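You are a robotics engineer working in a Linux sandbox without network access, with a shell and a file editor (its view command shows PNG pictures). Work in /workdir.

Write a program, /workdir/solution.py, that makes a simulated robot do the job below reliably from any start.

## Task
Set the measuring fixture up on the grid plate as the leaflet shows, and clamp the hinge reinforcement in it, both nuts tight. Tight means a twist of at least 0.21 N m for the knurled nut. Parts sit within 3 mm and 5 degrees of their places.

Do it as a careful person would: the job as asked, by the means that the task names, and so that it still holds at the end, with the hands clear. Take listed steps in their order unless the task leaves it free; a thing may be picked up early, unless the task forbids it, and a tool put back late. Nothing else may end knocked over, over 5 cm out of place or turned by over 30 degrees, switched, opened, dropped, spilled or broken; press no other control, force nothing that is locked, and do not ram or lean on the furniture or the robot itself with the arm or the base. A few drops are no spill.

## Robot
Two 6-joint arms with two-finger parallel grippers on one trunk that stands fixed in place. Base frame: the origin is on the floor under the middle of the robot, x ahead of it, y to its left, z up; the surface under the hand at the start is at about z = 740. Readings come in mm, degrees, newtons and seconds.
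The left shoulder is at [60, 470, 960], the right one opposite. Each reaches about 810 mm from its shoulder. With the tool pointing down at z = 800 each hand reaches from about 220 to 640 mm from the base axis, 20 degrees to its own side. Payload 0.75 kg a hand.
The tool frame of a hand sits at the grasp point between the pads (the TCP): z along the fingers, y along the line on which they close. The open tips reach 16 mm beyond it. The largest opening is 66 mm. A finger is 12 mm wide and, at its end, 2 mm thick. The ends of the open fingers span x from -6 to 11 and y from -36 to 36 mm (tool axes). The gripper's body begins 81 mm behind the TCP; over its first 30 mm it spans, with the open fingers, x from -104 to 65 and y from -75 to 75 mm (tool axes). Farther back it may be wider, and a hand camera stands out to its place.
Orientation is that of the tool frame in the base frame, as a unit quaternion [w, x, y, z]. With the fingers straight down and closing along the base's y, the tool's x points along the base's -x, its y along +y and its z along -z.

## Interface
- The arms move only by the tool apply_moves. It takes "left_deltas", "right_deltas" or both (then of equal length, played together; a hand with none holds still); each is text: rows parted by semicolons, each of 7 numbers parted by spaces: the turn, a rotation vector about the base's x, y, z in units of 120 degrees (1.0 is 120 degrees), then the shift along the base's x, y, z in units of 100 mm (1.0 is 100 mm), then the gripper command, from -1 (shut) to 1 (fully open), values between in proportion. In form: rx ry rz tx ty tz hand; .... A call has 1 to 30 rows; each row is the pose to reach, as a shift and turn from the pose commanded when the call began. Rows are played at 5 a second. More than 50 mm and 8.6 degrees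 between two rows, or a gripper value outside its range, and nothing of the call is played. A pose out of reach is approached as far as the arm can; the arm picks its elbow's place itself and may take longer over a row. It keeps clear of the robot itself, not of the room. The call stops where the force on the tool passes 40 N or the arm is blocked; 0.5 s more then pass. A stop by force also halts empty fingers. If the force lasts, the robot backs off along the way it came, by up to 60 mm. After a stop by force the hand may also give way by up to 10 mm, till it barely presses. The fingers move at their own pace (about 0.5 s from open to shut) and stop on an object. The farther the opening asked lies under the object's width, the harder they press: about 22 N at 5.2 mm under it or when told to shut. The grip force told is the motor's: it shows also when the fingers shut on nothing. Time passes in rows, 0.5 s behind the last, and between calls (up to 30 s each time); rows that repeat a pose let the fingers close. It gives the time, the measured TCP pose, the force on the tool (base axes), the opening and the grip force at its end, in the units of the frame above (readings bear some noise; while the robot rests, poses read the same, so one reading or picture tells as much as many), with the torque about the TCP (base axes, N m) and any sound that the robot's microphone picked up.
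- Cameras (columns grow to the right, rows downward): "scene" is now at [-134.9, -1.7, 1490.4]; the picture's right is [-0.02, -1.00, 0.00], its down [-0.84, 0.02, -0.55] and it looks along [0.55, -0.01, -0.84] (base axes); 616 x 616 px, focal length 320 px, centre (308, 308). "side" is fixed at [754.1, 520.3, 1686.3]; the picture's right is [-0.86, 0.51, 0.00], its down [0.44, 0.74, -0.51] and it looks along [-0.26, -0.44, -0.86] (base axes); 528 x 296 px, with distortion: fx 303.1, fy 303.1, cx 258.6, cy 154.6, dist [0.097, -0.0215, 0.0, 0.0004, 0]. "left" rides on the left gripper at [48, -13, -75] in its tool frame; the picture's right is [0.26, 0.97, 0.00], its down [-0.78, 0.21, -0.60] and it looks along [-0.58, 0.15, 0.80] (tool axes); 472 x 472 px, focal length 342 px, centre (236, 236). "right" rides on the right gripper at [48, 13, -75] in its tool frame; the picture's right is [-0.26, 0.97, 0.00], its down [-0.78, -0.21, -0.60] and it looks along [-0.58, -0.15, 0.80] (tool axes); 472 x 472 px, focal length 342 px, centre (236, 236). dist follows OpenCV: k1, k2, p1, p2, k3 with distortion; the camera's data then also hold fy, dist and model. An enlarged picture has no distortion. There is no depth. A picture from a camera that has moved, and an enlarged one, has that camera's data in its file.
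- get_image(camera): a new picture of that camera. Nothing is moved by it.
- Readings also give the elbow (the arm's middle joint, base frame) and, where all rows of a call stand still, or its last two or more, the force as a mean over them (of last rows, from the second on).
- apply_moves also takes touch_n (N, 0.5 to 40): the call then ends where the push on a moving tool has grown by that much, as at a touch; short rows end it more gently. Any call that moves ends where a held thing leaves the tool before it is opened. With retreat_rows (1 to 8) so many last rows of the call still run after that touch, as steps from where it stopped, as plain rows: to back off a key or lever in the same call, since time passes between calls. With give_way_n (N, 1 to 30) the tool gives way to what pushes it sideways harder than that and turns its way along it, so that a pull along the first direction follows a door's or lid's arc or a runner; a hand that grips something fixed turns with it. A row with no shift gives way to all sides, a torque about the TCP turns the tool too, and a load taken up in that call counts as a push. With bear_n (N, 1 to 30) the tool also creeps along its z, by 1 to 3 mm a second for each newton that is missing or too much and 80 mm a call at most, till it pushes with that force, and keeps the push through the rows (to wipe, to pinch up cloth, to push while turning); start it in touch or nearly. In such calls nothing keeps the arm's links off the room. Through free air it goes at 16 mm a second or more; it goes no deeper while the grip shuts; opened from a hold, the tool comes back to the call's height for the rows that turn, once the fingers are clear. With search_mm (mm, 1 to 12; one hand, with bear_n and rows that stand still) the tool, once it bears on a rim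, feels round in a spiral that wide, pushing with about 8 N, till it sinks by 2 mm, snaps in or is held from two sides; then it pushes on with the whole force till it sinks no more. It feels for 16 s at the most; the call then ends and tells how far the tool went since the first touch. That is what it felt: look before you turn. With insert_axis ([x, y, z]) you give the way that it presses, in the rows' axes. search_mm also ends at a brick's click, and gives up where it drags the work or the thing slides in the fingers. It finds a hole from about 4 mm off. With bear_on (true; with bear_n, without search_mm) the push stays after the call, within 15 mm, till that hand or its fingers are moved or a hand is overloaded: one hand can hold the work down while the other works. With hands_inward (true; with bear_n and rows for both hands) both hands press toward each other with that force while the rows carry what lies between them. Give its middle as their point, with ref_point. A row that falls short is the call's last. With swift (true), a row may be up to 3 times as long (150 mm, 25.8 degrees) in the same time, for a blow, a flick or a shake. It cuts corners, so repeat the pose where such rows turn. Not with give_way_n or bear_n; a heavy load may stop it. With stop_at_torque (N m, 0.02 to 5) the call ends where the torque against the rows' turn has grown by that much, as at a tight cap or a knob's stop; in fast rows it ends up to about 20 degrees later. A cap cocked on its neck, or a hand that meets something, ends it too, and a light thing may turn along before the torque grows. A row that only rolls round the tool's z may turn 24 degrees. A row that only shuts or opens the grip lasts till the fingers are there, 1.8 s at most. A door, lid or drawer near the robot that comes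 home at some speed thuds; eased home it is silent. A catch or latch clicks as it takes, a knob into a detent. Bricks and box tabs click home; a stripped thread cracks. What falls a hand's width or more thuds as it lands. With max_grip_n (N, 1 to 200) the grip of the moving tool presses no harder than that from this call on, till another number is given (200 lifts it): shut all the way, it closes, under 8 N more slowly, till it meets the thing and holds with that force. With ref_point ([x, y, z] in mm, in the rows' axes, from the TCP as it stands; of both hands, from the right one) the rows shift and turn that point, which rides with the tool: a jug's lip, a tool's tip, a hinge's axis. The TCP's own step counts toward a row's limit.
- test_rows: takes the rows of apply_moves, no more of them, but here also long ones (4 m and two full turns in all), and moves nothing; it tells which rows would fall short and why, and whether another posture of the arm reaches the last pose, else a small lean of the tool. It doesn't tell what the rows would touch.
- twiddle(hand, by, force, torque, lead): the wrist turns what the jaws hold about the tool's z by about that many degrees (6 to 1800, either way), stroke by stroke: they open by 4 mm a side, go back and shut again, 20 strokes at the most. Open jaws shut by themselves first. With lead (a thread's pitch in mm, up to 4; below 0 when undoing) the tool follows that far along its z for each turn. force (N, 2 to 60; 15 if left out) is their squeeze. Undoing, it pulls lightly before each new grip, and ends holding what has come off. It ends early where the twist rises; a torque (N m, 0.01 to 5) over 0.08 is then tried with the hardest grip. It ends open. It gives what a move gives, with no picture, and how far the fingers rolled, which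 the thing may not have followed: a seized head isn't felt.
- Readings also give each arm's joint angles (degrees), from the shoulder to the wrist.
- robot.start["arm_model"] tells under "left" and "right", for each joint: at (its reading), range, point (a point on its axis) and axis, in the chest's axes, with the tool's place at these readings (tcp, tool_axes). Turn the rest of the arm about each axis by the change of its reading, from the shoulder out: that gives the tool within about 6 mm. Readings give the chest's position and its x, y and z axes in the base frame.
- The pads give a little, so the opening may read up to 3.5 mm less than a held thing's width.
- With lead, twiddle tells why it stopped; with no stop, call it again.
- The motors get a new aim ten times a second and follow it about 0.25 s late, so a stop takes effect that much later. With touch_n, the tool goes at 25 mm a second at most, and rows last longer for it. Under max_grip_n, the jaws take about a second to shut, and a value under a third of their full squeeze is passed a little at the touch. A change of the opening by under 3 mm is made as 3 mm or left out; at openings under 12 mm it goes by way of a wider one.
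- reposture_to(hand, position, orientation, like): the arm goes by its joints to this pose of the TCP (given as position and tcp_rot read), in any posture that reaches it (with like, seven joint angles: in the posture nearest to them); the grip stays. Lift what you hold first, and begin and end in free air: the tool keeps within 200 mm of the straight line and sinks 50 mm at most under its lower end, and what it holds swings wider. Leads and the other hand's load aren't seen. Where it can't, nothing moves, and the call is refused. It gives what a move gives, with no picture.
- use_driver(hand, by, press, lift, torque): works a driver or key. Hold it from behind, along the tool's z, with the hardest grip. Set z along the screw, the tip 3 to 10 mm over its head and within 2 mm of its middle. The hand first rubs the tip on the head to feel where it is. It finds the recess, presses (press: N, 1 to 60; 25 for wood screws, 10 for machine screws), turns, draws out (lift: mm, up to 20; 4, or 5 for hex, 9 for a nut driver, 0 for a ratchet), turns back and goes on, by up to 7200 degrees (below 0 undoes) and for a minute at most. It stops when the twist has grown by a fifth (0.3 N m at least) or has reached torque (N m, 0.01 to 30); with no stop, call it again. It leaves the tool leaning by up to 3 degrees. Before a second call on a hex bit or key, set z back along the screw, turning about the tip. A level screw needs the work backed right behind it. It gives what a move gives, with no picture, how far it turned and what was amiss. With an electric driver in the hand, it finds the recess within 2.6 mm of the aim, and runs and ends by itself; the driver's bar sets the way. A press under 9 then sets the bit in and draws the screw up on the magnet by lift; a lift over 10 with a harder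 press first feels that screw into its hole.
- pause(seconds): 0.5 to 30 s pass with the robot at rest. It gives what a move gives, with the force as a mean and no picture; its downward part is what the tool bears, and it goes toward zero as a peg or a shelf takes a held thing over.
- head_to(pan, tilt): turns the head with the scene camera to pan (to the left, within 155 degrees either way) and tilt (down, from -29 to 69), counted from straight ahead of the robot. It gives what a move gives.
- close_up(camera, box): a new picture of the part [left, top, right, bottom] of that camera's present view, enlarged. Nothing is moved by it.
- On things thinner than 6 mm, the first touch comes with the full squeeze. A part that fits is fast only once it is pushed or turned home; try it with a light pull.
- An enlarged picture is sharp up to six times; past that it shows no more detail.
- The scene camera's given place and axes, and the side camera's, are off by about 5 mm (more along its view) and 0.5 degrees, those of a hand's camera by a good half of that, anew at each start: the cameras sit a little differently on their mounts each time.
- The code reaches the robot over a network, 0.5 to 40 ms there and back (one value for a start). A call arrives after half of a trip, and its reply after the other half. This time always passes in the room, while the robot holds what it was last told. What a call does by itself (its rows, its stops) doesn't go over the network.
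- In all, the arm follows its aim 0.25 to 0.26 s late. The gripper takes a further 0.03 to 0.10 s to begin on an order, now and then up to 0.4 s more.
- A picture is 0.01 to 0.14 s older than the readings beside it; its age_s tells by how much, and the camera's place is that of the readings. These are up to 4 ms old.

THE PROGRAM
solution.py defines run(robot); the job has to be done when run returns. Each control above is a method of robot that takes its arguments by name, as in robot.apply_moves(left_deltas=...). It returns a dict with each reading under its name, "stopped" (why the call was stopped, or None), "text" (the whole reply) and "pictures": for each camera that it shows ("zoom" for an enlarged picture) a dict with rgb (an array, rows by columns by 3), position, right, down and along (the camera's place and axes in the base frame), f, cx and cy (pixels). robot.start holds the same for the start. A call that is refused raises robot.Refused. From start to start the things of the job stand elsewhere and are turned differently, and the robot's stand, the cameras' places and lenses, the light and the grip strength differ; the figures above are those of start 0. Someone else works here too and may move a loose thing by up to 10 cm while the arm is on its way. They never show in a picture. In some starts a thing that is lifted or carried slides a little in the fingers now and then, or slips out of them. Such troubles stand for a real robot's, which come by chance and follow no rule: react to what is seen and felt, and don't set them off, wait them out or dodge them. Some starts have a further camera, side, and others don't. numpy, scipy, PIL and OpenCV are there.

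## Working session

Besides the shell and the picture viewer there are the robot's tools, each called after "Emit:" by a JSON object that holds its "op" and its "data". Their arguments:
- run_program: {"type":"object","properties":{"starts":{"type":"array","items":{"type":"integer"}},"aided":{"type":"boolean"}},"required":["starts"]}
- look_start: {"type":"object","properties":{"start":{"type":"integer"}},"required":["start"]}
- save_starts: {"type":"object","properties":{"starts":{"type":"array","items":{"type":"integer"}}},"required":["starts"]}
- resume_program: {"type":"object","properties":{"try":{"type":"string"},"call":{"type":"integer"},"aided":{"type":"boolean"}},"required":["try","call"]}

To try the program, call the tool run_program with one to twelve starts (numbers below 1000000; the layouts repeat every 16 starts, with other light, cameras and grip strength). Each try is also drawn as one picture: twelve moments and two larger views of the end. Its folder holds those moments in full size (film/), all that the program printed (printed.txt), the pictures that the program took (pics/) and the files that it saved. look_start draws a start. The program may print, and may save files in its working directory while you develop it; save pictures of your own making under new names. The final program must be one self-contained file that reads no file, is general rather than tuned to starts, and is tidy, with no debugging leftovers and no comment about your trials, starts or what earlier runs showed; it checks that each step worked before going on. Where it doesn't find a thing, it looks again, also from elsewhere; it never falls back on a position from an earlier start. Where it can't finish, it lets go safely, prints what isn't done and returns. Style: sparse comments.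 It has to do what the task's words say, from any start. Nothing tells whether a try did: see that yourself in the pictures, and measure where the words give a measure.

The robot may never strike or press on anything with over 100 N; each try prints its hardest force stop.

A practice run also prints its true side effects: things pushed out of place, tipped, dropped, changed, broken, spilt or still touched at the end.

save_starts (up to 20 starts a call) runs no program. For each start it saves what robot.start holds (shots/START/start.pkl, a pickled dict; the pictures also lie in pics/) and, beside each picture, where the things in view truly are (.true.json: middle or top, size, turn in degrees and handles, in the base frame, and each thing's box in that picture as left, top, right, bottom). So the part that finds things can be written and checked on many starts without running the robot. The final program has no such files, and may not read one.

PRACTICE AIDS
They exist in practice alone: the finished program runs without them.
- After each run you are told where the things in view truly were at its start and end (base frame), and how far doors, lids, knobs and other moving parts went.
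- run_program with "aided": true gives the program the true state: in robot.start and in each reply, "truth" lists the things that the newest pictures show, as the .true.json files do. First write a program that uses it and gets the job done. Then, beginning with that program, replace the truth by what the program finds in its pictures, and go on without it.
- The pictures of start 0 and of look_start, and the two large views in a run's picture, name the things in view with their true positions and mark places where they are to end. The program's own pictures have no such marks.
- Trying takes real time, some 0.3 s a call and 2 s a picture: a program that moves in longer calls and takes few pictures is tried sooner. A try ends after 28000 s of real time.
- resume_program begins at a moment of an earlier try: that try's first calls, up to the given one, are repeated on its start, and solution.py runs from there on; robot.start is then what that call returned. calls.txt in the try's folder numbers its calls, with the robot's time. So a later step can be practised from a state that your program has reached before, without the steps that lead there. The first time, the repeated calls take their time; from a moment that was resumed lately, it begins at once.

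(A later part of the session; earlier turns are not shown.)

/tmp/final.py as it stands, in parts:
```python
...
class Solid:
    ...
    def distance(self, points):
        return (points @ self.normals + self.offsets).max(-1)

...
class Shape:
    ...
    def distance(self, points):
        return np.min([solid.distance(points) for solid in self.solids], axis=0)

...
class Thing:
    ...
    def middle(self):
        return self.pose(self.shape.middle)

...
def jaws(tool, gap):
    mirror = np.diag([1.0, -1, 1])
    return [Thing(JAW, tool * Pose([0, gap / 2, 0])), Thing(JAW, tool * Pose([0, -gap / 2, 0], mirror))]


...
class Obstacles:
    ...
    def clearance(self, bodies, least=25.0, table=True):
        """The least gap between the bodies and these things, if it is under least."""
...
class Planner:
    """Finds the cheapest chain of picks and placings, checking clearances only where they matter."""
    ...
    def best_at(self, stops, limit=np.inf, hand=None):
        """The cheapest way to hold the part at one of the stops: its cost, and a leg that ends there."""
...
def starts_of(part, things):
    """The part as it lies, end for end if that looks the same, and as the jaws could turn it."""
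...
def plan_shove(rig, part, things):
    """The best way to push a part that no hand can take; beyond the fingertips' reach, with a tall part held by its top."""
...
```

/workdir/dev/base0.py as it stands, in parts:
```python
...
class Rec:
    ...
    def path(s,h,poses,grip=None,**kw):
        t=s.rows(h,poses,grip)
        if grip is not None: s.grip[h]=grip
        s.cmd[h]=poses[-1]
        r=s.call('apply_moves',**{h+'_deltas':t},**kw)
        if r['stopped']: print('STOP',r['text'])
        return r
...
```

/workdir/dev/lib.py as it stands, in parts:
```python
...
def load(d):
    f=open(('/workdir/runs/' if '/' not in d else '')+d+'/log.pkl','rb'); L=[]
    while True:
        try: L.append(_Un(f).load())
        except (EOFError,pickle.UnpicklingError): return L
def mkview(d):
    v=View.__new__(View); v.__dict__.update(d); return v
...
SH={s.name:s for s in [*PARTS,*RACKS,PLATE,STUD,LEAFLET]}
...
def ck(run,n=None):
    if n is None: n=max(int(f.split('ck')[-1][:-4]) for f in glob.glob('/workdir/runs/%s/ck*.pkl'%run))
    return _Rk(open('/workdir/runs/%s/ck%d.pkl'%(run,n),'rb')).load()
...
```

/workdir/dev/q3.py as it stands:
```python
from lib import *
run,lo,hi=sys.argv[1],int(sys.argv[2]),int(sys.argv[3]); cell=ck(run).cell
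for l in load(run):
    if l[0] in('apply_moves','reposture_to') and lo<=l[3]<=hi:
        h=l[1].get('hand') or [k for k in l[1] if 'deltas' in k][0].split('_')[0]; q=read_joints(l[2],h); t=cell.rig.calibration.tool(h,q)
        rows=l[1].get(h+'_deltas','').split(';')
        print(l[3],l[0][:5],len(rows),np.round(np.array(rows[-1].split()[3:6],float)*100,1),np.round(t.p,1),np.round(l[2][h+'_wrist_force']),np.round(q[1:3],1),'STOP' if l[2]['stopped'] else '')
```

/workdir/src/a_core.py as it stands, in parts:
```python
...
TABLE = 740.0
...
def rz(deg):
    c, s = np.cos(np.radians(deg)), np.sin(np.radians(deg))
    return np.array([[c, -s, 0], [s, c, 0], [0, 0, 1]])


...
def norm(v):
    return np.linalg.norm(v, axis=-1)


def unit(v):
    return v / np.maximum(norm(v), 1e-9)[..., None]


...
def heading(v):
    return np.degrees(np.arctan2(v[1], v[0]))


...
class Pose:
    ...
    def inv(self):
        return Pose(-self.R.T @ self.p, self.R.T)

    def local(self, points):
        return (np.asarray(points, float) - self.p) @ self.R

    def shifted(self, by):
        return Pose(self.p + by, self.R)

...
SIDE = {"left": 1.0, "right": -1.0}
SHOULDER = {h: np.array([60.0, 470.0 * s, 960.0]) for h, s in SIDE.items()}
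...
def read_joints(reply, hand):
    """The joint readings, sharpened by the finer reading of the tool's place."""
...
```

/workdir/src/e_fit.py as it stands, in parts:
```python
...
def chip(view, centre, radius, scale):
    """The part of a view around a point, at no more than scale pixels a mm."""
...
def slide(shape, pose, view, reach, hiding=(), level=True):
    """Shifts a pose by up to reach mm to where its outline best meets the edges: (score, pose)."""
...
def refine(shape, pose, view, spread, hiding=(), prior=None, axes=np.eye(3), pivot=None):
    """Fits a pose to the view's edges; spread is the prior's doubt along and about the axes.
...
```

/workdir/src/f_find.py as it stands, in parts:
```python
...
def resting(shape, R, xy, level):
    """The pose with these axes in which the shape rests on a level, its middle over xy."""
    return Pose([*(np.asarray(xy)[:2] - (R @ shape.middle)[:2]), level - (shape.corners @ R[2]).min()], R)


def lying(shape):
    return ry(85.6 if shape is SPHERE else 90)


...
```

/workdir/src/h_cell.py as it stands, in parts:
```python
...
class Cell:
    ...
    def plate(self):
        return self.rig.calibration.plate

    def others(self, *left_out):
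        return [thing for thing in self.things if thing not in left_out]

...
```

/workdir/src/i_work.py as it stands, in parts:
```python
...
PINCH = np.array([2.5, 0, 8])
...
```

View /workdir/tmp/a.png

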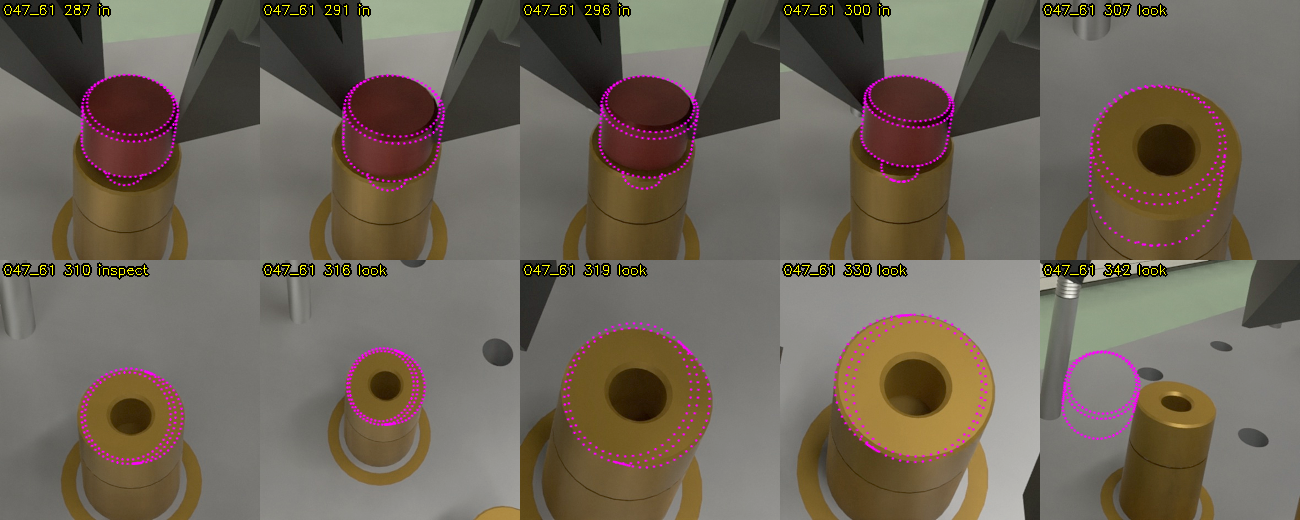

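```bash
cd /workdir/dev; cat ../src/e_fit.py; sed -n '/^def judge/,/^def explain/p' ../src/f_find.py; grep -n "LEAFLET\|^BODY" ../src/*.py; cat views.py; cat rec.py | sed -n 1,60p
```

```text
# ---------------------------------------------------------------- fitting shapes to pictures

def chip(view, centre, radius, scale):
    """The part of a view around a point, at no more than scale pixels a mm."""
    has = view.f / max(view.pose.local(centre)[2], 20)
    middle = view.project(centre)
    low = np.clip(middle - 1.25 * radius * has, 0, view.size - 16).astype(int)
    high = np.clip(middle + 1.25 * radius * has, low + 16, view.size).astype(int)
    small = copy.copy(view)
    small.rgb = view.rgb[low[1]:high[1], low[0]:high[0]].astype(np.float32)
    factor = min(1.0, scale / has)
    if factor < 1:
        small.rgb = cv2.resize(small.rgb, None, fx=factor, fy=factor, interpolation=cv2.INTER_AREA)
    small.f, small.centre = view.f * factor, (view.centre - low + 0.5) * factor - 0.5
    small.size, small.scale = np.array(small.rgb.shape[1::-1]), has * factor
    smooth = cv2.GaussianBlur(small.rgb, (0, 0), 0.8)
    small.slopes = [cv2.Sobel(smooth, cv2.CV_32F, 1 - k, k, scale=0.125) for k in (0, 1)]
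    gx, gy = small.slopes
    xx, yy, xy = (gx * gx).sum(2), (gy * gy).sum(2), (gx * gy).sum(2)
    small.noise = 2.2 * np.sqrt(np.percentile(xx + yy, 40)) + 0.3
    small.field = np.dstack([xx - yy, 2 * xy]) / (xx + yy + small.noise ** 2)[..., None]
    return small


def hidden(points, eye, things):
    out = np.zeros(len(points), bool)
    for thing in things:
        out |= thing.shape.blocks(thing.pose.local(points), thing.pose.local(eye), 0.0 if thing.placed else 0.7)
    return out


def outline(shape, pose, view, hiding=()):
    """The edge points that show, their pixels and normals there, and the trust in each."""
    eye = pose.local(view.pose.p)
    points, tangents, trust = (np.concatenate(part) for part in zip(*shape.edges(eye)))
    facing = ~shape.blocks(points, eye)
    points, tangents = pose(points[facing]), tangents[facing] @ pose.R.T
    uv = view.project(points)
    shows = view.inside(uv, 3) & ~hidden(points, view.pose.p, hiding)
    run = unit(view.project(points + 0.1 * tangents) - uv)
    return points[shows], uv[shows], (run[:, ::-1] * [1, -1])[shows], trust[facing][shows]


def doubled(normals):
    return np.column_stack([normals[:, 0] ** 2 - normals[:, 1] ** 2, 2 * normals[:, 0] * normals[:, 1]])


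def slide(shape, pose, view, reach, hiding=(), level=True):
    """Shifts a pose by up to reach mm to where its outline best meets the edges: (score, pose)."""
    _, uv, normals, trust = outline(shape, pose, view, hiding)
    if len(uv) < 20:
        return 0.0, pose
    r = int(reach * view.scale) + 1
    low = uv.min(0).astype(int) - 1
    width, height = uv.max(0).astype(int) - low + 3
    template = np.zeros((height, width, 2), np.float32)
    np.add.at(template, tuple((np.round(uv).astype(int) - low).T[::-1]), doubled(normals) * trust[:, None] / trust.sum())
    field = np.pad(view.field, ((r, r), (r, r), (0, 0)))[low[1]:low[1] + height + 2 * r, low[0]:low[0] + width + 2 * r]
    _, score, _, shift = cv2.minMaxLoc(cv2.matchTemplate(np.ascontiguousarray(field), template, cv2.TM_CCORR))
    middle = pose(shape.middle)
    pixel = view.project(middle) + shift - r
    to = view.on_level(pixel, middle[2]) if level else view.pose.p + view.rays(pixel) * view.pose.local(middle)[2]
    return score, pose.shifted(to - middle)


def nearest_edges(view, uv, normals, reach):
    """How far along each normal the nearest good edge lies (pixels), and how good it is."""
    steps = np.arange(-reach - 1, reach + 1.01, 0.5)
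    places = uv[:, None] + normals[:, None] * steps[:, None]
    gx, gy = (sample(slope, places) for slope in view.slopes)
    across = norm(gx * normals[:, None, :1] + gy * normals[:, None, 1:])
    clear = across ** 2 / ((gx ** 2 + gy ** 2).sum(2) + view.noise ** 2)
    peak = (across[:, 1:-1] >= across[:, :-2]) & (across[:, 1:-1] >= across[:, 2:])
    merit = peak * (clear ** 3 * across ** 0.3 * np.exp(-(steps / reach) ** 2))[:, 1:-1]
    rows, k = np.arange(len(uv)), merit.argmax(1) + 1
    a, b, c = (across[rows, k + d] for d in (-1, 0, 1))
    offsets = steps[k] + 0.25 * np.clip((c - a) / np.maximum(2 * b - a - c, 1e-6), -1, 1)
    return offsets, np.clip(2.5 * clear[rows, k] - 1, 0, 1) * (merit.max(1) > 0)


def refine(shape, pose, view, spread, hiding=(), prior=None, axes=np.eye(3), pivot=None):
    """Fits a pose to the view's edges; spread is the prior's doubt along and about the axes.

    Returns the pose, and the share of the outline that meets an edge."""
    prior, spread = prior or pose, np.array(spread, float)
    pivot, doubt = shape.middle if pivot is None else pivot, 0.35 + 0.05 * view.scale
    for reach in (2.0, 1.4, 1.0, 0.7, 0.5, 0.5):
        points, uv, normals, trust = outline(shape, pose, view, hiding)
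        if len(uv) < 12:
            return pose, 0.0
        offsets, good = nearest_edges(view, uv, normals, max(1.5, round(reach * view.scale)))
        local = view.pose.local(points)
        push = np.column_stack([normals, -(normals * local[:, :2]).sum(1) / local[:, 2]])
        push = (push * view.f / local[:, 2:]) @ view.pose.R.T
        J = np.hstack([push @ axes, np.radians(np.cross(points - pose(pivot), push)) @ axes])
        soft = max(doubt, 0.5 * (reach - 0.4) * view.scale)
        weights = trust * good / (2 * doubt * (1 + (offsets / soft) ** 2)) ** 2
        x = np.r_[(pose(pivot) - prior(pivot)) @ axes, turn_of(pose.R @ prior.R.T) @ axes]
        step = np.linalg.solve(np.diag(spread ** -2) + J.T @ (weights[:, None] * J), J.T @ (weights * offsets) - x / spread ** 2)
        pose = pose.turned(turn(axes @ step[3:]), pose(pivot)).shifted(axes @ step[:3])
    return pose, trust @ (good * np.exp(-(offsets / (2.2 * doubt)) ** 2)) / trust.sum()
def judge(shape, pose, view, known, spread=(5, 5, 0.3, 0.2, 0.2, 5)):
    """Sharpens a pose in a view, and rates it by edges and colour."""
    if isinstance(shape, Turned) and 45 < pose.lean < 135:
        spread = (*spread[:5], 8)
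    if leans(pose):
        spread = (5, 5, 2, 4, 4, 6)
    elif shape is SPHERE and in_hole(shape, pose):
        spread = (*spread[:3], 1.5, 1.5, 5)
    part = chip(view, pose(shape.middle), shape.size + 6, 2.5 if shape.size > 60 else 5)
    near = [thing for thing in known if norm(thing.middle - pose(shape.middle)) < thing.shape.size + shape.size + 150]
    pose, score = refine(shape, pose, part, spread, near)
    score *= max(colour_match(shape, pose, part, near), view.glare) * bores_show(shape, pose, part, near)
    score *= 0.3 if holes_show(Thing(shape, pose), part, near) else 1
    return Thing(shape, pose, score, depth=PEGS[shape] if in_hole(shape, pose) else 0)


def find_near(thing, view, known, reach):
    """The thing as a close view shows it, within reach of where it was."""
    pose = slide(thing.shape, thing.pose, chip(view, thing.middle, thing.shape.size + reach, 1.6), reach, known)[1]
    return judge(thing.shape, judge(thing.shape, pose, view, known).pose, view, known, CLOSELY)


def find_hinge(near, view, known, reach):
    """The hinge reinforcement however it has come down within reach of a pose; its block shows best."""
    part = chip(view, near(HINGE.middle), HINGE.size + reach, 1.3)

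    def best(shape, poses, reach, count):
        slid = sorted((slide(shape, pose, part, reach, known) for pose in poses), key=lambda item: -item[0])
        return [pose for _, pose in slid[:count]]

    rough = best(BLOCK, [near * Pose(R=rz(yaw) @ ry(tip)) for yaw in range(-42, 43, 6) for tip in (-15, 0, 15)], reach, 1)[0]
    pivot, poses = rough(BLOCK.middle), [rough]
    for step in (5, 2.5, 1.2):
        turns = [turn(vector) for vector in box(*[(-step, 0, step)] * 3)]
        poses = best(HINGE, [pose.turned(R, pivot).shifted(depth * step * unit(pivot - view.pose.p))
                             for pose in poses for R in turns for depth in (-2, 0, 2)], 1, 3)
    seen = [judge(HINGE, refine(HINGE, pose, part, (3, 3, 3, 2, 2, 2), known)[0], view, known) for pose in poses]
    return max(seen, key=lambda thing: thing.score)


def key_point(shape):
    return shape.skin[shape.colours == TELLING[shape][0]].mean(0)


def explain(shape, pixel, view, known, propped=False):
../src/d_shapes.py:182:LEAFLET = Shape("leaflet", [Solid(np.vstack([box((-3, 160), (-210, 210), (0,)), box((148,), (-210, 210), (260,))]), "white")],
../src/d_shapes.py:191:BODY = Shape("robot", [Solid(box((0, 192), (-620, 620), (700, 882)))], step=100.0)
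../src/h_cell.py:98:                       locate(LEAFLET, plate * Pose([200, 0, -20]), view, 160, np.arange(-14, 15))]
"""views.py run:n,n,... ... : traced views with overlays -> tmp/a.png"""
from lib import *
ims=[]; size=int(os.environ.get('S',300))
for a in sys.argv[1:]:
    run,ns=a.split(':'); V=[l for l in load(run) if l[0]=='view']
    for n in ns.split(','):
        for l in V:
            if l[1].split()[0]==n:
                d=dict(l[2]); d['rgb']=cv2.imdecode(d.pop('jpg'),1); v=mkview(d)
                ims.append(label(overlay(v,[Thing(SH[s],p) for s,p in l[3]],size,flip=v.pose.R[2,1]>0),run[:3]+'_'+run[9:]+' '+' '.join(l[1].split()[::2][:2])))
save('a.png',grid(ims,min(len(ims),int(os.environ.get('C',4)))))
import pickle as _pk, time as _tm, traceback as _tb
np.set_printoptions(precision=2, suppress=True, linewidth=200)
_REC=[]
class _Pk(_pk.Pickler):
    def persistent_id(s,o):
        if isinstance(o,Pose): return ('Pose',o.p.tolist(),o.R.tolist())
def _fmt(x):
    if isinstance(x,(float,np.floating)): return '%.2f'%x
    if isinstance(x,np.ndarray): return '['+' '.join(('%.1f' if abs(v)>=.095 and abs(v)<100 else '%.0f' if abs(v)>=100 else '%.2f')%v for v in x.ravel())+']'
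    if isinstance(x,(list,tuple)): return '('+' '.join(_fmt(v) for v in x)+')'
    return str(x)
def trace(*items,view=None,things=()):
    r=_REC[0]; line='%d %.0fs '%(r.n,r.t)+' '.join(_fmt(i) for i in items)
    r.txt.write(line+'\n'); r.txt.flush()
    if view is not None:
        d={k:v for k,v in view.__dict__.items() if k!='rgb'}; d['jpg']=cv2.imencode('.jpg',np.ascontiguousarray(view.rgb),[1,95])[1]
        r.note('view',line,d,[(t.shape.name,t.pose) for t in things])
class Recorder:
    def __init__(s, robot):
        s._r=robot; s.start=robot.start; s.Refused=robot.Refused; s.f=open('log.pkl','wb'); s.txt=open('trace.txt','w'); s.n=0; s.t=0; s.last=robot.start; s.real=0; s.t0=_tm.time()
        _REC[:]=[s]
    def note(s,*item):
        _Pk(s.f).dump(item); s.f.flush()
    def __getattr__(s,name):
        f=getattr(s._r,name)
        def g(**kw):
            if s.n>3600 or _tm.time()-s.t0>5400: raise SystemError("watchdog")
            t=_tm.time(); r=f(**kw); s.real+=_tm.time()-t; s.n+=1; s.t=r.get('t',s.t)
            if 'left_position' in r: s.last=r
            s.reply=r
            s.note(name,kw,{k:v for k,v in r.items() if k!='pictures'},s.n)
            if r.get('stopped'): trace('STOP',r['stopped'])
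            txt=r.get('text','')
            for ln in txt.splitlines():
                if 'sound' in ln.lower() or 'heard' in ln.lower(): trace('SOUND',ln[:150])
            return r
        return g
_SHAPES={s.name:s for s in [*PARTS,*RACKS,PLATE,STUD,LEAFLET]}
class _Ck(_pk.Pickler):
    def persistent_id(s,o):
        if isinstance(o,Shape): return ('shape',o.name)
        if isinstance(o,Recorder): return ('robot',)
        if isinstance(o,type) and o.__module__==Pose.__module__: return ('class',o.__name__)
        if isinstance(o,np.ndarray) and o.dtype==np.uint8 and o.size>1e4: return ('rgb',)
    def reducer_override(s,o):
        if not isinstance(o,type) and type(o).__module__==Pose.__module__ and hasattr(o,'__dict__') and not callable(o) or isinstance(o,Pose):
            return (object.__new__,(type(o),),o.__dict__)
        return NotImplemented
class _Rk(_pk.Unpickler):
    def persistent_load(s,i): return {'shape':lambda:_SHAPES[i[1]],'robot':lambda:_REC[0],'class':lambda:globals()[i[1]],'rgb':lambda:None}[i[0]]()
def checkpoint(obj):
    n=_REC[0].n; _Ck(open('ck%d.pkl'%n,'wb')).dump(obj); trace('ck',n)
def restore(run,n):
    _REC[0].n=n; return _Rk(open('/workdir/runs/%s/ck%d.pkl'%(run,n),'rb')).load()
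```

```bash
cd /workdir; for r in $(ls -d runs/0[34]*_start{14,30,46,62} 2>/dev/null); do echo $r; grep -A14 '===== reference sphere 1[0-9]' $r/trace.txt | grep -E '=====|grasp|span|in hand|STOP|TROUBLE' | cut -c1-110 | head -6; done; cd dev; python3 q3.py 047_start62 1416 1421 | cut -c1-200; sed -n '/^class Arm/,$p' ../src/c_arm.py | sed -n 1,175p
```

```text
runs/043_start46
1252 2091s ===== reference sphere 12.61 ((left 55) (right 5)) 0.00
1261 2105s grasp [22.5 -0.4 26.6] 23.10 32.80
1264 2107s in hand 0.67 [-0.6 0.01 -0.5] [0.5 -0.1 -0.7]
1264 2107s span (14.00)
1267 2117s in hand 0.62 [0.3 -0.2 -0.3] [-0.1 -0.6 0.1]
1277 2128s in hand 0.60 [0.1 -0.05 -0.2] [-0.07 -0.2 0.09]
runs/046_start30
runs/047_start62
1407 2383s ===== reference sphere 12.51 ((left 55) (right 5)) 0.00
1416 2397s grasp [23.3 0.5 26.4] 23.40 21.90
1419 2399s in hand 0.70 [-0.2 0.2 -0.6] [0.3 -0.2 -0.5]
1419 2399s span (0)
1420 2402s STOP stopped in row 5 (left hand): the held thing left the tool; the commanded pose is now the meas
1426 2432s TROUBLE the reference sphere has left the hand
1416 apply 4 [0. 0. 0.] [758.3 218.  809.8] [-16.  10.   7.] [67.  42.6] 
1417 apply 2 [ 3.4 -2.8 43.8] [758.6 217.7 821.3] [ 21. -11. -12.] [65.6 43.3] 
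1418 apply 4 [ 2. -1. 28.] [761.3 216.1 845.8] [ 14.  -7. -12.] [63.6 43.3] 
1420 apply 30 [-324.9 -297.7   95.5] [729.9 149.4 891.9] [-19.  13.   0.] [59.3 43. ] STOP
1421 repos 1 [] [729.9 148.9 892.1] [-10.   7.  -2.] [59.3 42.9] 
class Arm:
    """One arm. Its commands lead the wanted joint angles by the joints' friction and sag."""

    def __init__(self, rig, hand):
        self.rig, self.hand = rig, hand
        self.opening, self.burden, self.setbacks = OPEN, 0.0, []
        self.read(rig.robot.start)
        self.aim, self.adrift = fk(hand, self.q), True

    def read(self, reply):
        self.q = read_joints(reply, self.hand)
        self.gap = float(reply[self.hand + "_finger_gap"])
        self.squeeze = float(reply[self.hand + "_grasp_force"])  # dev
        self.force, self.moment = (np.array(reply[self.hand + name]) for name in ("_wrist_force", "_moment"))  # dev

    @property
    def tool(self):
        return self.rig.calibration.tool(self.hand, self.q)

    def joints(self, pose, spare=0):
        q = self.rig.calibration.joints(self.hand, pose)
        return q if within_limits(q, spare) else None

    def misgivings(self, p, R):
        """A cost for tool poses like those at which something went wrong."""
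        return sum(2.5 * (norm(p - pose.p) < 50) * np.exp(((R * pose.R).sum((-1, -2)) - 3) / 0.1) for pose in self.setbacks)

    def lead(self, q, way):
        torques, burden = gravity_torques(self.hand, q), -0.00981 * self.burden * np.degrees(jacobian(self.hand, q)[2])
        return q + SAG * torques + YIELD * burden + way * (PLAY + [0, 0.088 * torques[1], 0, 0, 0, 0])

    def drags(self, start, goal):
        """Whether the stretched arm draws back, in which its friction reads almost as a collision."""
        return goal[1] < start[1] and start[2] < min(goal[2], 50 + 70 * self.burden)

    def by_turns(self, start, goal):
        """Joint angles at which to stop on the way, so that the shoulder lifts before the elbow bends."""
        if not self.drags(start, goal):
            return []
        share = min(1, (51 + 70 * self.burden - start[2]) / (goal[2] - start[2]))
        bent = start + share * (goal - start)
        lifted = bent + [0, -0.6, start[2] - bent[2] - 0.4, 0, 0, 0]
        lifted[4] += bent[2] - start[2]
        return [np.clip(lifted, *LIMITS.T), bent]

    def anchor(self, q=None):
        """Goes by the joints to q, which also makes the commanded pose known again."""
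        q = self.lead(self.q if q is None else q, 0)
        self.aim, self.adrift = fk(self.hand, q), False
        x, y, z, w = Rotation.from_matrix(self.aim.R).as_quat()
        self.rig.call("reposture_to", hand=self.hand, position=self.aim.p.tolist(),
                      orientation=[float(w), float(x), float(y), float(z)], like=np.insert(q, 2, 0).tolist())

    def send(self, poses, openings=None, **options):
        """Plays commanded poses as rows; returns why the robot stopped, or None."""
        rows = list(zip(poses, openings or [self.opening] * len(poses)))
        for batch in (rows[k:k + 30] for k in range(0, len(rows), 30)):
            text = "; ".join(" ".join(f"{v:.6f}" for v in (*turn_of(pose.R @ self.aim.R.T) / 120,
                                                           *(pose.p - self.aim.p) / 100, 2 * opening / OPEN - 1))
                             for pose, opening in batch)
            reply = self.rig.call("apply_moves", **{self.hand + "_deltas": text}, **options)
            self.aim = batch[-1][0]
            if reply["stopped"] or "out of reach" in reply["text"]:
                self.adrift = True
                trace("STOP out of reach", self.q) if not reply["stopped"] else None  # dev
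                return reply["stopped"] or "out of reach"
        return None

    def follow(self, path, **options):
        """Goes through these joint angles; returns why the robot stopped, or None."""
        if self.adrift:
            self.anchor()
        poses, at, way = [self.aim], self.q, np.zeros(6)
        for q in path:
            moving = abs(q - at) > 0.03
            way, at = np.where(moving, np.sign(q - at), way), np.where(moving, q, at)
            last, pose = poses[-1], fk(self.hand, self.lead(q, way))
            spin = turn_of(pose.R @ last.R.T)
            count = max(1, int(np.ceil(max(norm(pose.p - last.p) / 49, norm(spin) / 8.4))))
            poses += [Pose(last.p + (pose.p - last.p) * t, turn(spin * t) @ last.R) for t in np.arange(1, count + 1) / count]
        stopped = self.send(poses[1:], **options)
        if norm(fk(self.hand, self.q).p - fk(self.hand, path[-1]).p) > 13:
            trace("adrift", fk(self.hand, self.q).p - fk(self.hand, path[-1]).p) if not stopped else None  # dev
            self.adrift = True
        return stopped

    def through(self, poses):
        path = [self.joints(pose) for pose in poses]
        if any(q is None for q in path):
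            raise Trouble("the %s hand cannot reach" % self.hand)
        return path

    def line(self, goal, step=12.0):
        """Joint angles along the straight way of the tool to the goal."""
        start = self.tool
        spin = turn_of(goal.R @ start.R.T)
        count = int(np.ceil(max(norm(goal.p - start.p), 4 * norm(spin), 0.1) / step))
        return self.through(Pose(start.p + (goal.p - start.p) * t, turn(spin * t) @ start.R)
                            for t in np.arange(1, count + 1) / count)

    def glide(self, goal, step=12.0):
        for pace in (step, 2.0, 1.0):
            start, path = self.q, self.line(goal, pace)
            if not self.follow(path):
                return
            if not self.drags(start, path[-1]):
                break
        raise Trouble("the %s hand was stopped" % self.hand)

    def hoist(self, height):
        """Raises the tool; a stretched arm lets it drift outward, with the elbow still."""
        goal = self.tool.raised(height)
        q, out = self.joints(goal), unit((goal.p - SHOULDER[self.hand]) * [1, 1, 0])
        if q is not None and self.drags(self.q, q):
            rate = np.linalg.solve(jacobian(self.hand, q), np.r_[out, 0, 0, 0])[2]
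            goal = goal.shifted(out * np.clip((self.q[2] - 0.3 - q[2]) / rate, 0, 0.35 * height))
        self.glide(goal, 6)

    def shift(self, by, step=4.0):
        """Moves the command without a turn, which the arm follows most truly; returns why it stopped, or None."""
        count = max(1, int(np.ceil(norm(by) / step)))
        return self.send([self.aim.shifted(by * t) for t in np.arange(1, count + 1) / count])

    def trim(self, by):
        """Moves the tool a little sideways by the wrist alone, which has the least friction."""
        command, weights = ik(self.hand, self.aim.p, self.aim.R), np.array([[1, 1, 0.35, 0.4, 0.4, 0.4]]).T
        command[3:] += np.linalg.lstsq(weights * jacobian(self.hand, self.q)[:, 3:], np.r_[by[:2], np.zeros(4)], rcond=None)[0]
        self.send([fk(self.hand, command)])

    def settle(self, goal, point, way, within=0.7):
        """Comes to the goal along a way, and anew until a point of the tool lies true across that way; returns its miss."""
        bias = np.zeros(3)
        for attempt in range(6):
            for back in (9, 14, 19, 24):
                self.glide(goal.shifted(bias - back * way), 8)
                if (goal(point) - self.tool(point)) @ way > 4:
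                    break
            self.glide(goal.shifted(bias), 3)
            miss = across(goal(point) - self.tool(point), way)
            trace("settle", miss)  # dev
            if norm(miss) < within + 0.12 * attempt:
                break
            bias += 0.6 * miss
        return norm(miss)

    def advance(self, point, goal, way, press=3.0):
        """Takes a point of the tool along a way as far as the goal, unless the command runs press mm ahead.

        Returns the way left and that lead."""
        lead = 0.0
        for _ in range(12):
            ahead = (goal - self.tool(point)) @ way
            if ahead < 0.6 or lead > press:
                break
            step = np.clip(ahead, 1.1, 4.5)
            stopped = self.shift(step * way, 2.3)
            lead = press + 1 if stopped else max(0.0, lead + step - ahead + (goal - self.tool(point)) @ way)
        return (goal - self.tool(point)) @ way, lead

    def grip(self, *openings):
        """Takes the jaws through these openings."""
        openings = [min(opening, OPEN) for opening in openings + openings[-1:]]
        self.opening = openings[-1]
        self.send([self.aim] * len(openings), openings)


class Rig:
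    """The robot with its two arms and its cameras."""

    def __init__(self, robot):
        self.robot = robot
        self.calibration = Calibration(Pose())
        self.arms = {hand: Arm(self, hand) for hand in SIDE}
        self.lenses = {name: View(picture) for name, picture in robot.start["pictures"].items()}
```

```bash
cd /workdir/dev; nproc; cat st7.py; python3 st7.py 047 | cut -c1-150 | awk 'NR<=60'; grep 'in hand' ../runs/047_start62/trace.txt | awk '{gsub(/[\[\]]/,""); if ($6*$6+$7*$7+$8*$8>4) print}' | head
```

```text
2
import sys,re,glob
import numpy as np
def nums(s): return [float(x) for x in re.findall(r'-?\d+\.?\d*',s)]
rows=[]
for f in sorted(sum((glob.glob('/workdir/runs/%s_*/trace.txt'%p) for p in sys.argv[1:]),[])):
    L=open(f).read().splitlines(); run=f.split('/')[-2]; head=''
    for i,l in enumerate(L):
        w=l.split()
        if w[2]=='=====': head=l
        if w[2]=='home' and i+2<len(L) and ' centre ' in L[i+1]+L[i+2] and '=====' not in L[i+1]:
            h=nums(l.split('home')[1]); cs=[]; j=i+1
            while ' centre ' in L[j] or 'in hand' in L[j] or 'wide' in L[j]:
                if ' centre ' in L[j]: cs.append(nums(L[j].split('centre')[1]))
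                j+=1
            while j<len(L) and not re.search(' look | hidden |TROUBLE',L[j]): j+=1
            k=nums(L[j].split('look')[1]) if ' look ' in L[j] else [0,0,0,0,1]
            res='LOST' if k[-1]<.3 else 'HIGH' if np.linalg.norm(k[:3])>2.5 else 'ok'
            rows.append((run,w[0],'pin' if 'pin' in head else 'pad',head.split('((')[-1].split('))')[0][-12:],h[:3],h[3],h[4],cs[-1][1:4],cs[-1][4:6],len(cs),res))
print(len(rows),{r:sum(x[-1]==r for x in rows) for r in('ok','HIGH','LOST')})
for r in rows:
    if r[-1]!='ok' or r[6]>3: print(*r)
print('lead hist',np.histogram([r[6] for r in rows],[-1,1,2,3,5,7,20])[0])
52 {'ok': 50, 'HIGH': 1, 'LOST': 1}
047_start61 286 pad left 20 [-0.6, 0.2, -0.6] 0.84 0.0 [-1.2, -0.5, 1.7] [1.3, -0.3] 16 LOST
047_start64 253 pad left 30 [1.9, -1.2, -0.02] 0.65 4.13 [-0.09, -0.02, 0.3] [1.6, -1.0] 1 ok
047_start66 278 pad left 20 [0.4, -0.4, -0.2] 0.39 0.0 [0.04, -0.2, 0.2] [0.1, 0.4] 1 HIGH
047_start66 311 pad left 20 [0.7, -0.7, 1.4] 0.91 4.08 [0.4, 0.2, 0.8] [0.2, 0.8] 9 ok
047_start66 426 pin left 55 [1.3, -0.2, 0.6] 1.15 5.0 [0.01, -0.4, -0.5] [-0.5, -1.3] 1 ok
lead hist [40  6  3  2  1  0]
679 956s in hand 0.92 0.7 -0.08 -2.1 1.3 0.07 0.6
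```

```bash
cd /workdir/dev; cat > ih.py <<'E'
from lib import *
import re
ims=[]
for run in sorted(os.path.basename(d) for p in sys.argv[1:] for d in glob.glob('/workdir/runs/%s_*'%p)):
    L=load(run); cell=ck(run).cell; cal=cell.rig.calibration
    prev=None; reply=None
    for l in L:
        if l[0]=='apply_moves': reply=l[2]
        if l[0]!='view': continue
        if ' in hand ' not in l[1]: prev=None; continue
        sc=float(l[1].split('in hand')[1].split()[0])
        if prev and sc<prev[2]-0.2:
            d=dict(l[2]); d['rgb']=cv2.imdecode(d.pop('jpg'),1); view=mkview(d); shape=SH[l[3][0][0]]
            hand=min(SIDE,key=lambda h:norm(np.array(reply[h+'_position'])-view.pose.p))
            tool=cal.tool(hand,read_joints(reply,hand)); gap=reply[hand+'_finger_gap']
            known=tool*prev[0].inv()*prev[1]; hiding=jaws(tool,gap)
            pose,score=refine(shape,known,chip(view,known(shape.middle),shape.size+4,9),(1.5,1,1.5,1,5,1),hiding,known,tool.R,known.local(tool(PINCH)))
            near=slide(shape,known,chip(view,known(shape.middle),shape.size+8,3),4,hiding,level=False)[1]
            print(run,l[1][:70],'| prev %.2f direct %.2f'%(prev[2],score),(pose.p-known.p).round(1),'slide',(near.p-known.p).round(1),shape.name)
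        hand=min(SIDE,key=lambda h:norm(np.array(reply[h+'_position'])-l[2]['pose'].p))
        prev=(cal.tool(hand,read_joints(reply,hand)),l[3][0][1],sc)
E
time python3 ih.py 047 | cut -c1-200
```

```text
047_start57 368 468s in hand 0.67 [-0.1 0.04 0.2] [0.07 -0.07 -0.05] | prev 0.91 direct 0.59 [-0.   0.1  0. ] slide [-0.  0.  0.] rest pad
047_start58 428 533s in hand 0.61 [0.3 -0.1 -0.5] [-0.05 2.1 -0.03] | prev 0.82 direct 0.64 [ 0.1 -0.   0.6] slide [ 0.6  0.4 -0.1] locating pin
047_start61 291 376s in hand 0.48 [1.6 -1.2 -3.1] [0.2 1.2 -0.06] | prev 0.90 direct 0.74 [ 0.4 -0.1 -0.2] slide [0. 0. 0.] rest pad
047_start63 151 216s in hand 0.41 [-0.6 0.5 -1.0] [-0.2 0.3 0.1] | prev 0.83 direct 0.43 [0.6 0.4 0.6] slide [0.7 0.1 1.2] blue column
047_start67 291 410s in hand 0.56 [-2.6 0.4 5.7] [-0.05 3.3 -0.07] | prev 0.93 direct 0.91 [ 0.  -0.1 -0. ] slide [ 0.8  0.6 -0. ] rest pad
real	0m1.525s
user	0m1.913s
sys	0m0.130s
```

```bash
cd /workdir/runs; grep -H ' centre 3 ' 04[1-7]_*/trace.txt | cut -c1-100 | awk -F'[/: ]' '{k=$1; n[k]++; last[k]=$0} END{for(k in n) print n[k], last[k]}'; cd ../dev; python3 st7.py 043 046 | grep -v ' ok$' | cut -c1-150;  grep -h ' inspect ' ../runs/04[1-7]_*/trace.txt | grep -E 'rest pad|locating pin' | awk '{l=$(NF-1); if (l>8 && l<60) print}' | cut -c1-100 | head -20; sed -n '/def inspect/,/def search/p' ../src/h_cell.py
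```

```text
1 043_start55/trace.txt:275 378s centre 3 [-0.4 -0.2 0.3] [0.00 0.00 0.00]
1 043_start47/trace.txt:364 458s centre 3 [-0.3 -0.09 -0.07] [0.00 0.00 0.00]
1 043_start48/trace.txt:359 460s centre 3 [0.2 0.05 -0.5] [1.6 2.2 0.05]
1 046_start30/trace.txt:868 1066s centre 3 [0.1 -0.4 -0.9] [0.5 -0.2 0.1]
4 046_start21/trace.txt:313 412s centre 3 [-0.8 -0.07 -0.5] [0.00 0.00 0.00]
1 046_start31/trace.txt:566 704s centre 3 [0.07 -0.5 2.4] [1.0 -0.4 -0.1]
1 046_start23/trace.txt:379 529s centre 3 [0.4 -0.1 -1.6] [1.3 -1.0 -0.04]
4 047_start61/trace.txt:303 385s centre 3 [-1.2 -0.5 1.7] [1.3 -0.3 -0.06]
1 046_start24/trace.txt:355 460s centre 3 [0.1 -0.2 0.01] [1.2 1.1 -0.02]
1 046_start18/trace.txt:473 644s centre 3 [0.05 -0.01 0.04] [-0.4 -1.9 0.2]
8 043_start51/trace.txt:523 658s centre 3 [0.3 0.4 -0.5] [0.00 0.00 0.00]
1 047_start65/trace.txt:345 417s centre 3 [-0.1 0.2 0.5] [0.7 -0.7 -0.05]
3 047_start56/trace.txt:458 580s centre 3 [0.1 0.02 1.4] [0.5 0.5 -0.09]
4 043_start44/trace.txt:308 422s centre 3 [0.1 0.1 0.02] [0.00 0.00 0.00]
4 047_start67/trace.txt:309 423s centre 3 [-1.0 0.7 8.2] [-0.6 0.08 -0.00]
1 043_start54/trace.txt:296 394s centre 3 [0.4 -0.06 0.8] [1.2 -1.5 0.03]
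101 {'ok': 96, 'HIGH': 2, 'LOST': 3}
043_start53 322 pad right 20 [-0.5, -1.1, 0.2] 0.7 1.38 [0.07, 0.2, 2.4] [0.4, 0.3] 5 LOST
046_start24 412 pin left 50 [-0.4, 1.4, 2.3] 2.15 9.23 [-0.2, 0.09, -1.9] [0.7, -0.3] 5 HIGH
046_start24 453 pin left 20 [0.8, 1.1, 1.9] 0.57 8.1 [-0.4, 0.2, -2.0] [0.8, -0.2] 1 HIGH
046_start24 490 pin left 15 [1.4, -0.6, 2.5] 0.38 7.1 [-0.3, 0.2, -2.5] [1.0, -0.4] 1 LOST
046_start30 949 pin right 10 [0.8, 1.1, 0.9] 0.21 7.54 [0.3, 0.04, -0.9] [1.5, 0.8] 1 LOST
lead hist [75 11  3  1  1 10]
355 454s inspect locating pin [-0.9 4.1 5.0] 44.59 0.14
339 433s inspect locating pin [-1.3 5.0 5.5] 45.25 0.14
300 431s inspect locating pin [3.4 3.5 5.1] 44.56 0.73
470 640s inspect locating pin [-6.5 -4.6 10.1] -179.48 18.55 0.27
487 678s inspect locating pin [-6.0 -4.7 9.1] -133.03 15.59 0.25
501 700s inspect locating pin [1.5 5.9 -0.2] 0.81 57.27 0.14
503 702s inspect locating pin [-5.8 -4.7 9.1] -133.83 15.99 0.25
530 780s inspect locating pin [-6.6 -4.6 10.1] -179.33 18.71 0.28
380 478s inspect locating pin [-6.0 0.5 6.9] -135.51 15.31 0.21
323 466s inspect rest pad [-5.7 -3.3 5.7] -90.87 12.09 0.19
364 521s inspect rest pad [-5.9 -3.9 6.4] -134.46 12.26 0.18
490 656s inspect locating pin [0.6 -3.7 5.9] -44.66 11.14 0.11
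530 722s inspect locating pin [-5.2 -6.4 6.0] -135.90 11.62 0.12
544 739s inspect locating pin [-5.9 -6.5 6.8] -134.01 11.74 0.11
577 795s inspect locating pin [-5.0 -5.4 6.1] -91.28 13.40 0.11
597 819s inspect locating pin [-5.2 -4.9 6.0] -90.27 10.49 0.12
627 930s inspect locating pin [3.0 -1.5 0.1] -0.27 59.15 0.14
692 1015s inspect locating pin [-6.2 -4.1 9.2] -134.31 14.92 0.25
756 1186s inspect locating pin [-5.0 -3.8 6.7] -90.41 19.03 0.21
836 1461s inspect locating pin [-5.8 -3.6 8.2] -133.49 13.27 0.23
    def inspect(self, thing, guesses=()):
        """The thing as a hand's camera sees it, near its pose or near one of the guesses; None if it is not there."""
        shape, poses = thing.shape, [thing.pose, *guesses]
        hand, known = self.face(thing, (260, 330) if shape is HINGE else (170, 230, 300))
        view = self.close_up(hand, np.vstack([pose(shape.corners) for pose in poses]), 40 if shape is HINGE else 8)
        seen = [find_near(Thing(shape, pose), view, known, 3) for pose in poses]
        seen += [find_hinge(thing.pose, view, known, 60)] if shape is HINGE and seen[0].score < 0.45 else []
        seen = max(seen, key=lambda guess: guess.score)
        trace("inspect", shape.name, seen.middle - thing.middle, wrap(seen.pose.yaw - thing.pose.yaw), seen.pose.lean, seen.score, view=view, things=[seen])  # dev
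        return seen if seen.score > SEEN else None

    def disown(self, thing):
        """Forgets a part that is not there, whatever the head's camera makes of that place."""
        self.forget(thing)
        self.ghosts.append(thing.middle)

    def verify(self, thing):
        """Keeps a doubtful part only if a close look shows it; one that has come out of its seat is loose again."""
        guesses = [thing.pose.raised(rise) for rise in (-6, -3, 3, 7) if thing.placed]
        guesses += [thing.pose * Pose(R=rz(yaw)) for yaw in range(-40, 41, 10) if thing.shape is FINGER]
        seen = self.inspect(thing, guesses)
        thing.vouched = seen is not None and (seen.score > 0.42 or not thing.placed)
        if not thing.vouched:
            self.disown(thing)
        elif thing.placed and thing.shape in PEGS and seen.middle[2] > thing.middle[2] + 4:
            thing.pose, thing.placed = seen.pose, False

    def look_around(self, spot):
        """Takes in the missing parts that a hand's camera sees at a spot; returns that view and where else some may lie."""
        hand, known = self.face(Thing(NUT, Pose(spot - 8 * UP)), (230, 300, 360))
        views, hints = [self.close_up(hand, spot, margin) for margin in (1000, 45)], []
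        for view, propped in itertools.product(views[::-1], (False, True)):
            for rough in discover([view], self.missing(), known, 0.2, propped):
                seen = find_near(rough, self.close_up(hand, rough.pose(rough.shape.corners), 10), known, 5)
                trace("searched", propped, seen.shape.name, seen.middle, seen.pose.lean, rough.score, seen.score, view=view, things=[seen])  # dev
                if seen.score > 0.45 and sum(norm(seen.middle - ghost) < 6 for ghost in self.ghosts) < 2:
                    self.things.append(Thing(seen.shape, seen.pose if propped else rough.pose, depth=seen.depth, vouched=True))
                    known.append(self.things[-1])
                elif norm(rough.middle - spot) > 30:
                    hints.append(rough.middle)
        return views[0], known, hints

    def search(self, near):
```

```bash
cd /workdir/dev; cat ed.py | head -30; cat > mc.py <<'E'
from lib import *
import time
run,n,name,seed,count=sys.argv[1],int(sys.argv[2]),sys.argv[3],int(sys.argv[4]),int(sys.argv[5])
job=ck(run,n); cell=job.cell; rig=job.rig; shape=SH[name]; rng=np.random.default_rng(seed)
part=[t for t in cell.things if t.shape is shape and t.loose][0]; others=cell.others(part); obs=Obstacles(others)
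for a in rig.arms.values(): a.setbacks=[]
res=collections.Counter()
for k in range(count):
    while True:
        p=cell.plate.p+np.r_[rng.uniform(-260,260,2),0]; yaw=rng.uniform(0,360)
        if norm((p-cell.plate.p)[:2])>300 or p[0]<600: continue
        part.pose=resting(shape,rz(yaw)@lying(shape),p,TABLE)
        if obs.clearance([part],3,table=False)>1 and cell.things[0].distance(part.middle)>5: break
    start=part.middle.copy(); t=time.time(); out='loop'; log=[]
    for j in range(4):
        if Planner(rig,part,cell.things).best_at(starts_of(part,cell.things))[1]: out='ok'; break
        way=plan_shove(rig,part,cell.things)
        if not way.legs: out='STUCK'; break
        sh=way.legs[0].stop.shove; log.append(('n' if way.legs[0].hold is None else 's',*sh[:2].round().astype(int).tolist()))
        part.pose=part.pose.shifted(sh-7*unit(sh))
    res[out+str(len(log))]+=1
    if log or out!='ok': print(start[:2].round(),'r',round(min(norm((start-s)[:2]) for s in SHOULDER.values())),'yaw',round(heading(part.pose.R[:,2])%180),out,log,round(time.time()-t),flush=True)
print(dict(res))
E
(timeout 280 python3 mc.py 047_start61 410 'rest pad' 1 30 > ../tmp/m1.txt 2>&1 &) ; grep ' ck ' ../runs/047_start56/trace.txt | sed -n 5,7p; timeout 280 python3 mc.py 047_start56 $(grep ' ck ' ../runs/047_start56/trace.txt | sed -n 6p | cut -d' ' -f1) 'locating pin' 2 30 > ../tmp/m2.txt 2>&1; sleep 5; cat ../tmp/m1.txt ../tmp/m2.txt
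```

```text
def sub(f,a,b,c=1):
    f='/workdir/src/'+f; s=open(f).read(); assert a in s,(f,a); open(f,'w').write(s.replace(a,b,c))
def cut(f,a,b,new):
    f='/workdir/src/'+f; s=open(f).read(); i=s.index(a); j=s.index(b,i) if b else len(s); open(f,'w').write(s[:i]+new+s[j:])
303 416s ck 303
341 456s ck 341
383 504s ck 383
[702.  22.] r 783 yaw 18 STUCK [] 2
[676. 128.] r 704 yaw 150 ok [('s', 0, 67)] 3
[681. -91.] r 727 yaw 109 ok [('s', -65, -17)] 1
[ 704. -158.] r 715 yaw 117 ok [('s', -34, -58), ('n', -72, 0)] 3
[631. -98.] r 681 yaw 143 ok [('n', -70, -19)] 2
[649. 149.] r 671 yaw 155 ok [('s', 17, 65)] 10
[723. 138.] r 741 yaw 112 ok [('s', -17, 65)] 1
[ 635. -124.] r 671 yaw 135 ok [('n', -19, -70)] 3
[666. 119.] r 701 yaw 150 ok [('s', 17, 65)] 5
[671.  82.] r 724 yaw 54 STUCK [('s', 0, -67)] 4
[ 712. -126.] r 737 yaw 84 ok [('s', -17, -65)] 1
[709.  12.] r 795 yaw 171 STUCK [] 1
[661.  39.] r 739 yaw 75 STUCK [] 0
[720. 190.] r 717 yaw 37 ok [('s', 0, 67)] 1
[700.  70.] r 755 yaw 69 STUCK [] 2
[667.  23.] r 754 yaw 71 STUCK [] 2
[659. 110.] r 699 yaw 42 ok [('s', 0, 67), ('s', 0, 67)] 6
[698.  95.] r 740 yaw 105 ok [('s', -17, 65)] 1
[648. 283.] r 617 yaw 97 ok [('n', 19, 70)] 4
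[685. 131.] r 711 yaw 102 ok [('s', -17, 65)] 2
[650. -51.] r 724 yaw 4 ok [('s', 0, -67)] 1
[697.  49.] r 764 yaw 100 STUCK [] 0
[705.  -8.] r 793 yaw 125 STUCK [] 1
[641.  47.] r 719 yaw 102 STUCK [] 0
[724. -84.] r 768 yaw 110 STUCK [] 1
[657.  41.] r 735 yaw 17 ok [('s', 0, 67), ('s', 17, 65)] 7
[712. -98.] r 750 yaw 107 STUCK [] 1
[690.   4.] r 783 yaw 72 STUCK [] 0
[676.  64.] r 738 yaw 127 ok [('s', 0, 67), ('s', 12, 45)] 5
{'ok0': 15, 'STUCK0': 8, 'ok2': 3, 'ok1': 4}
```

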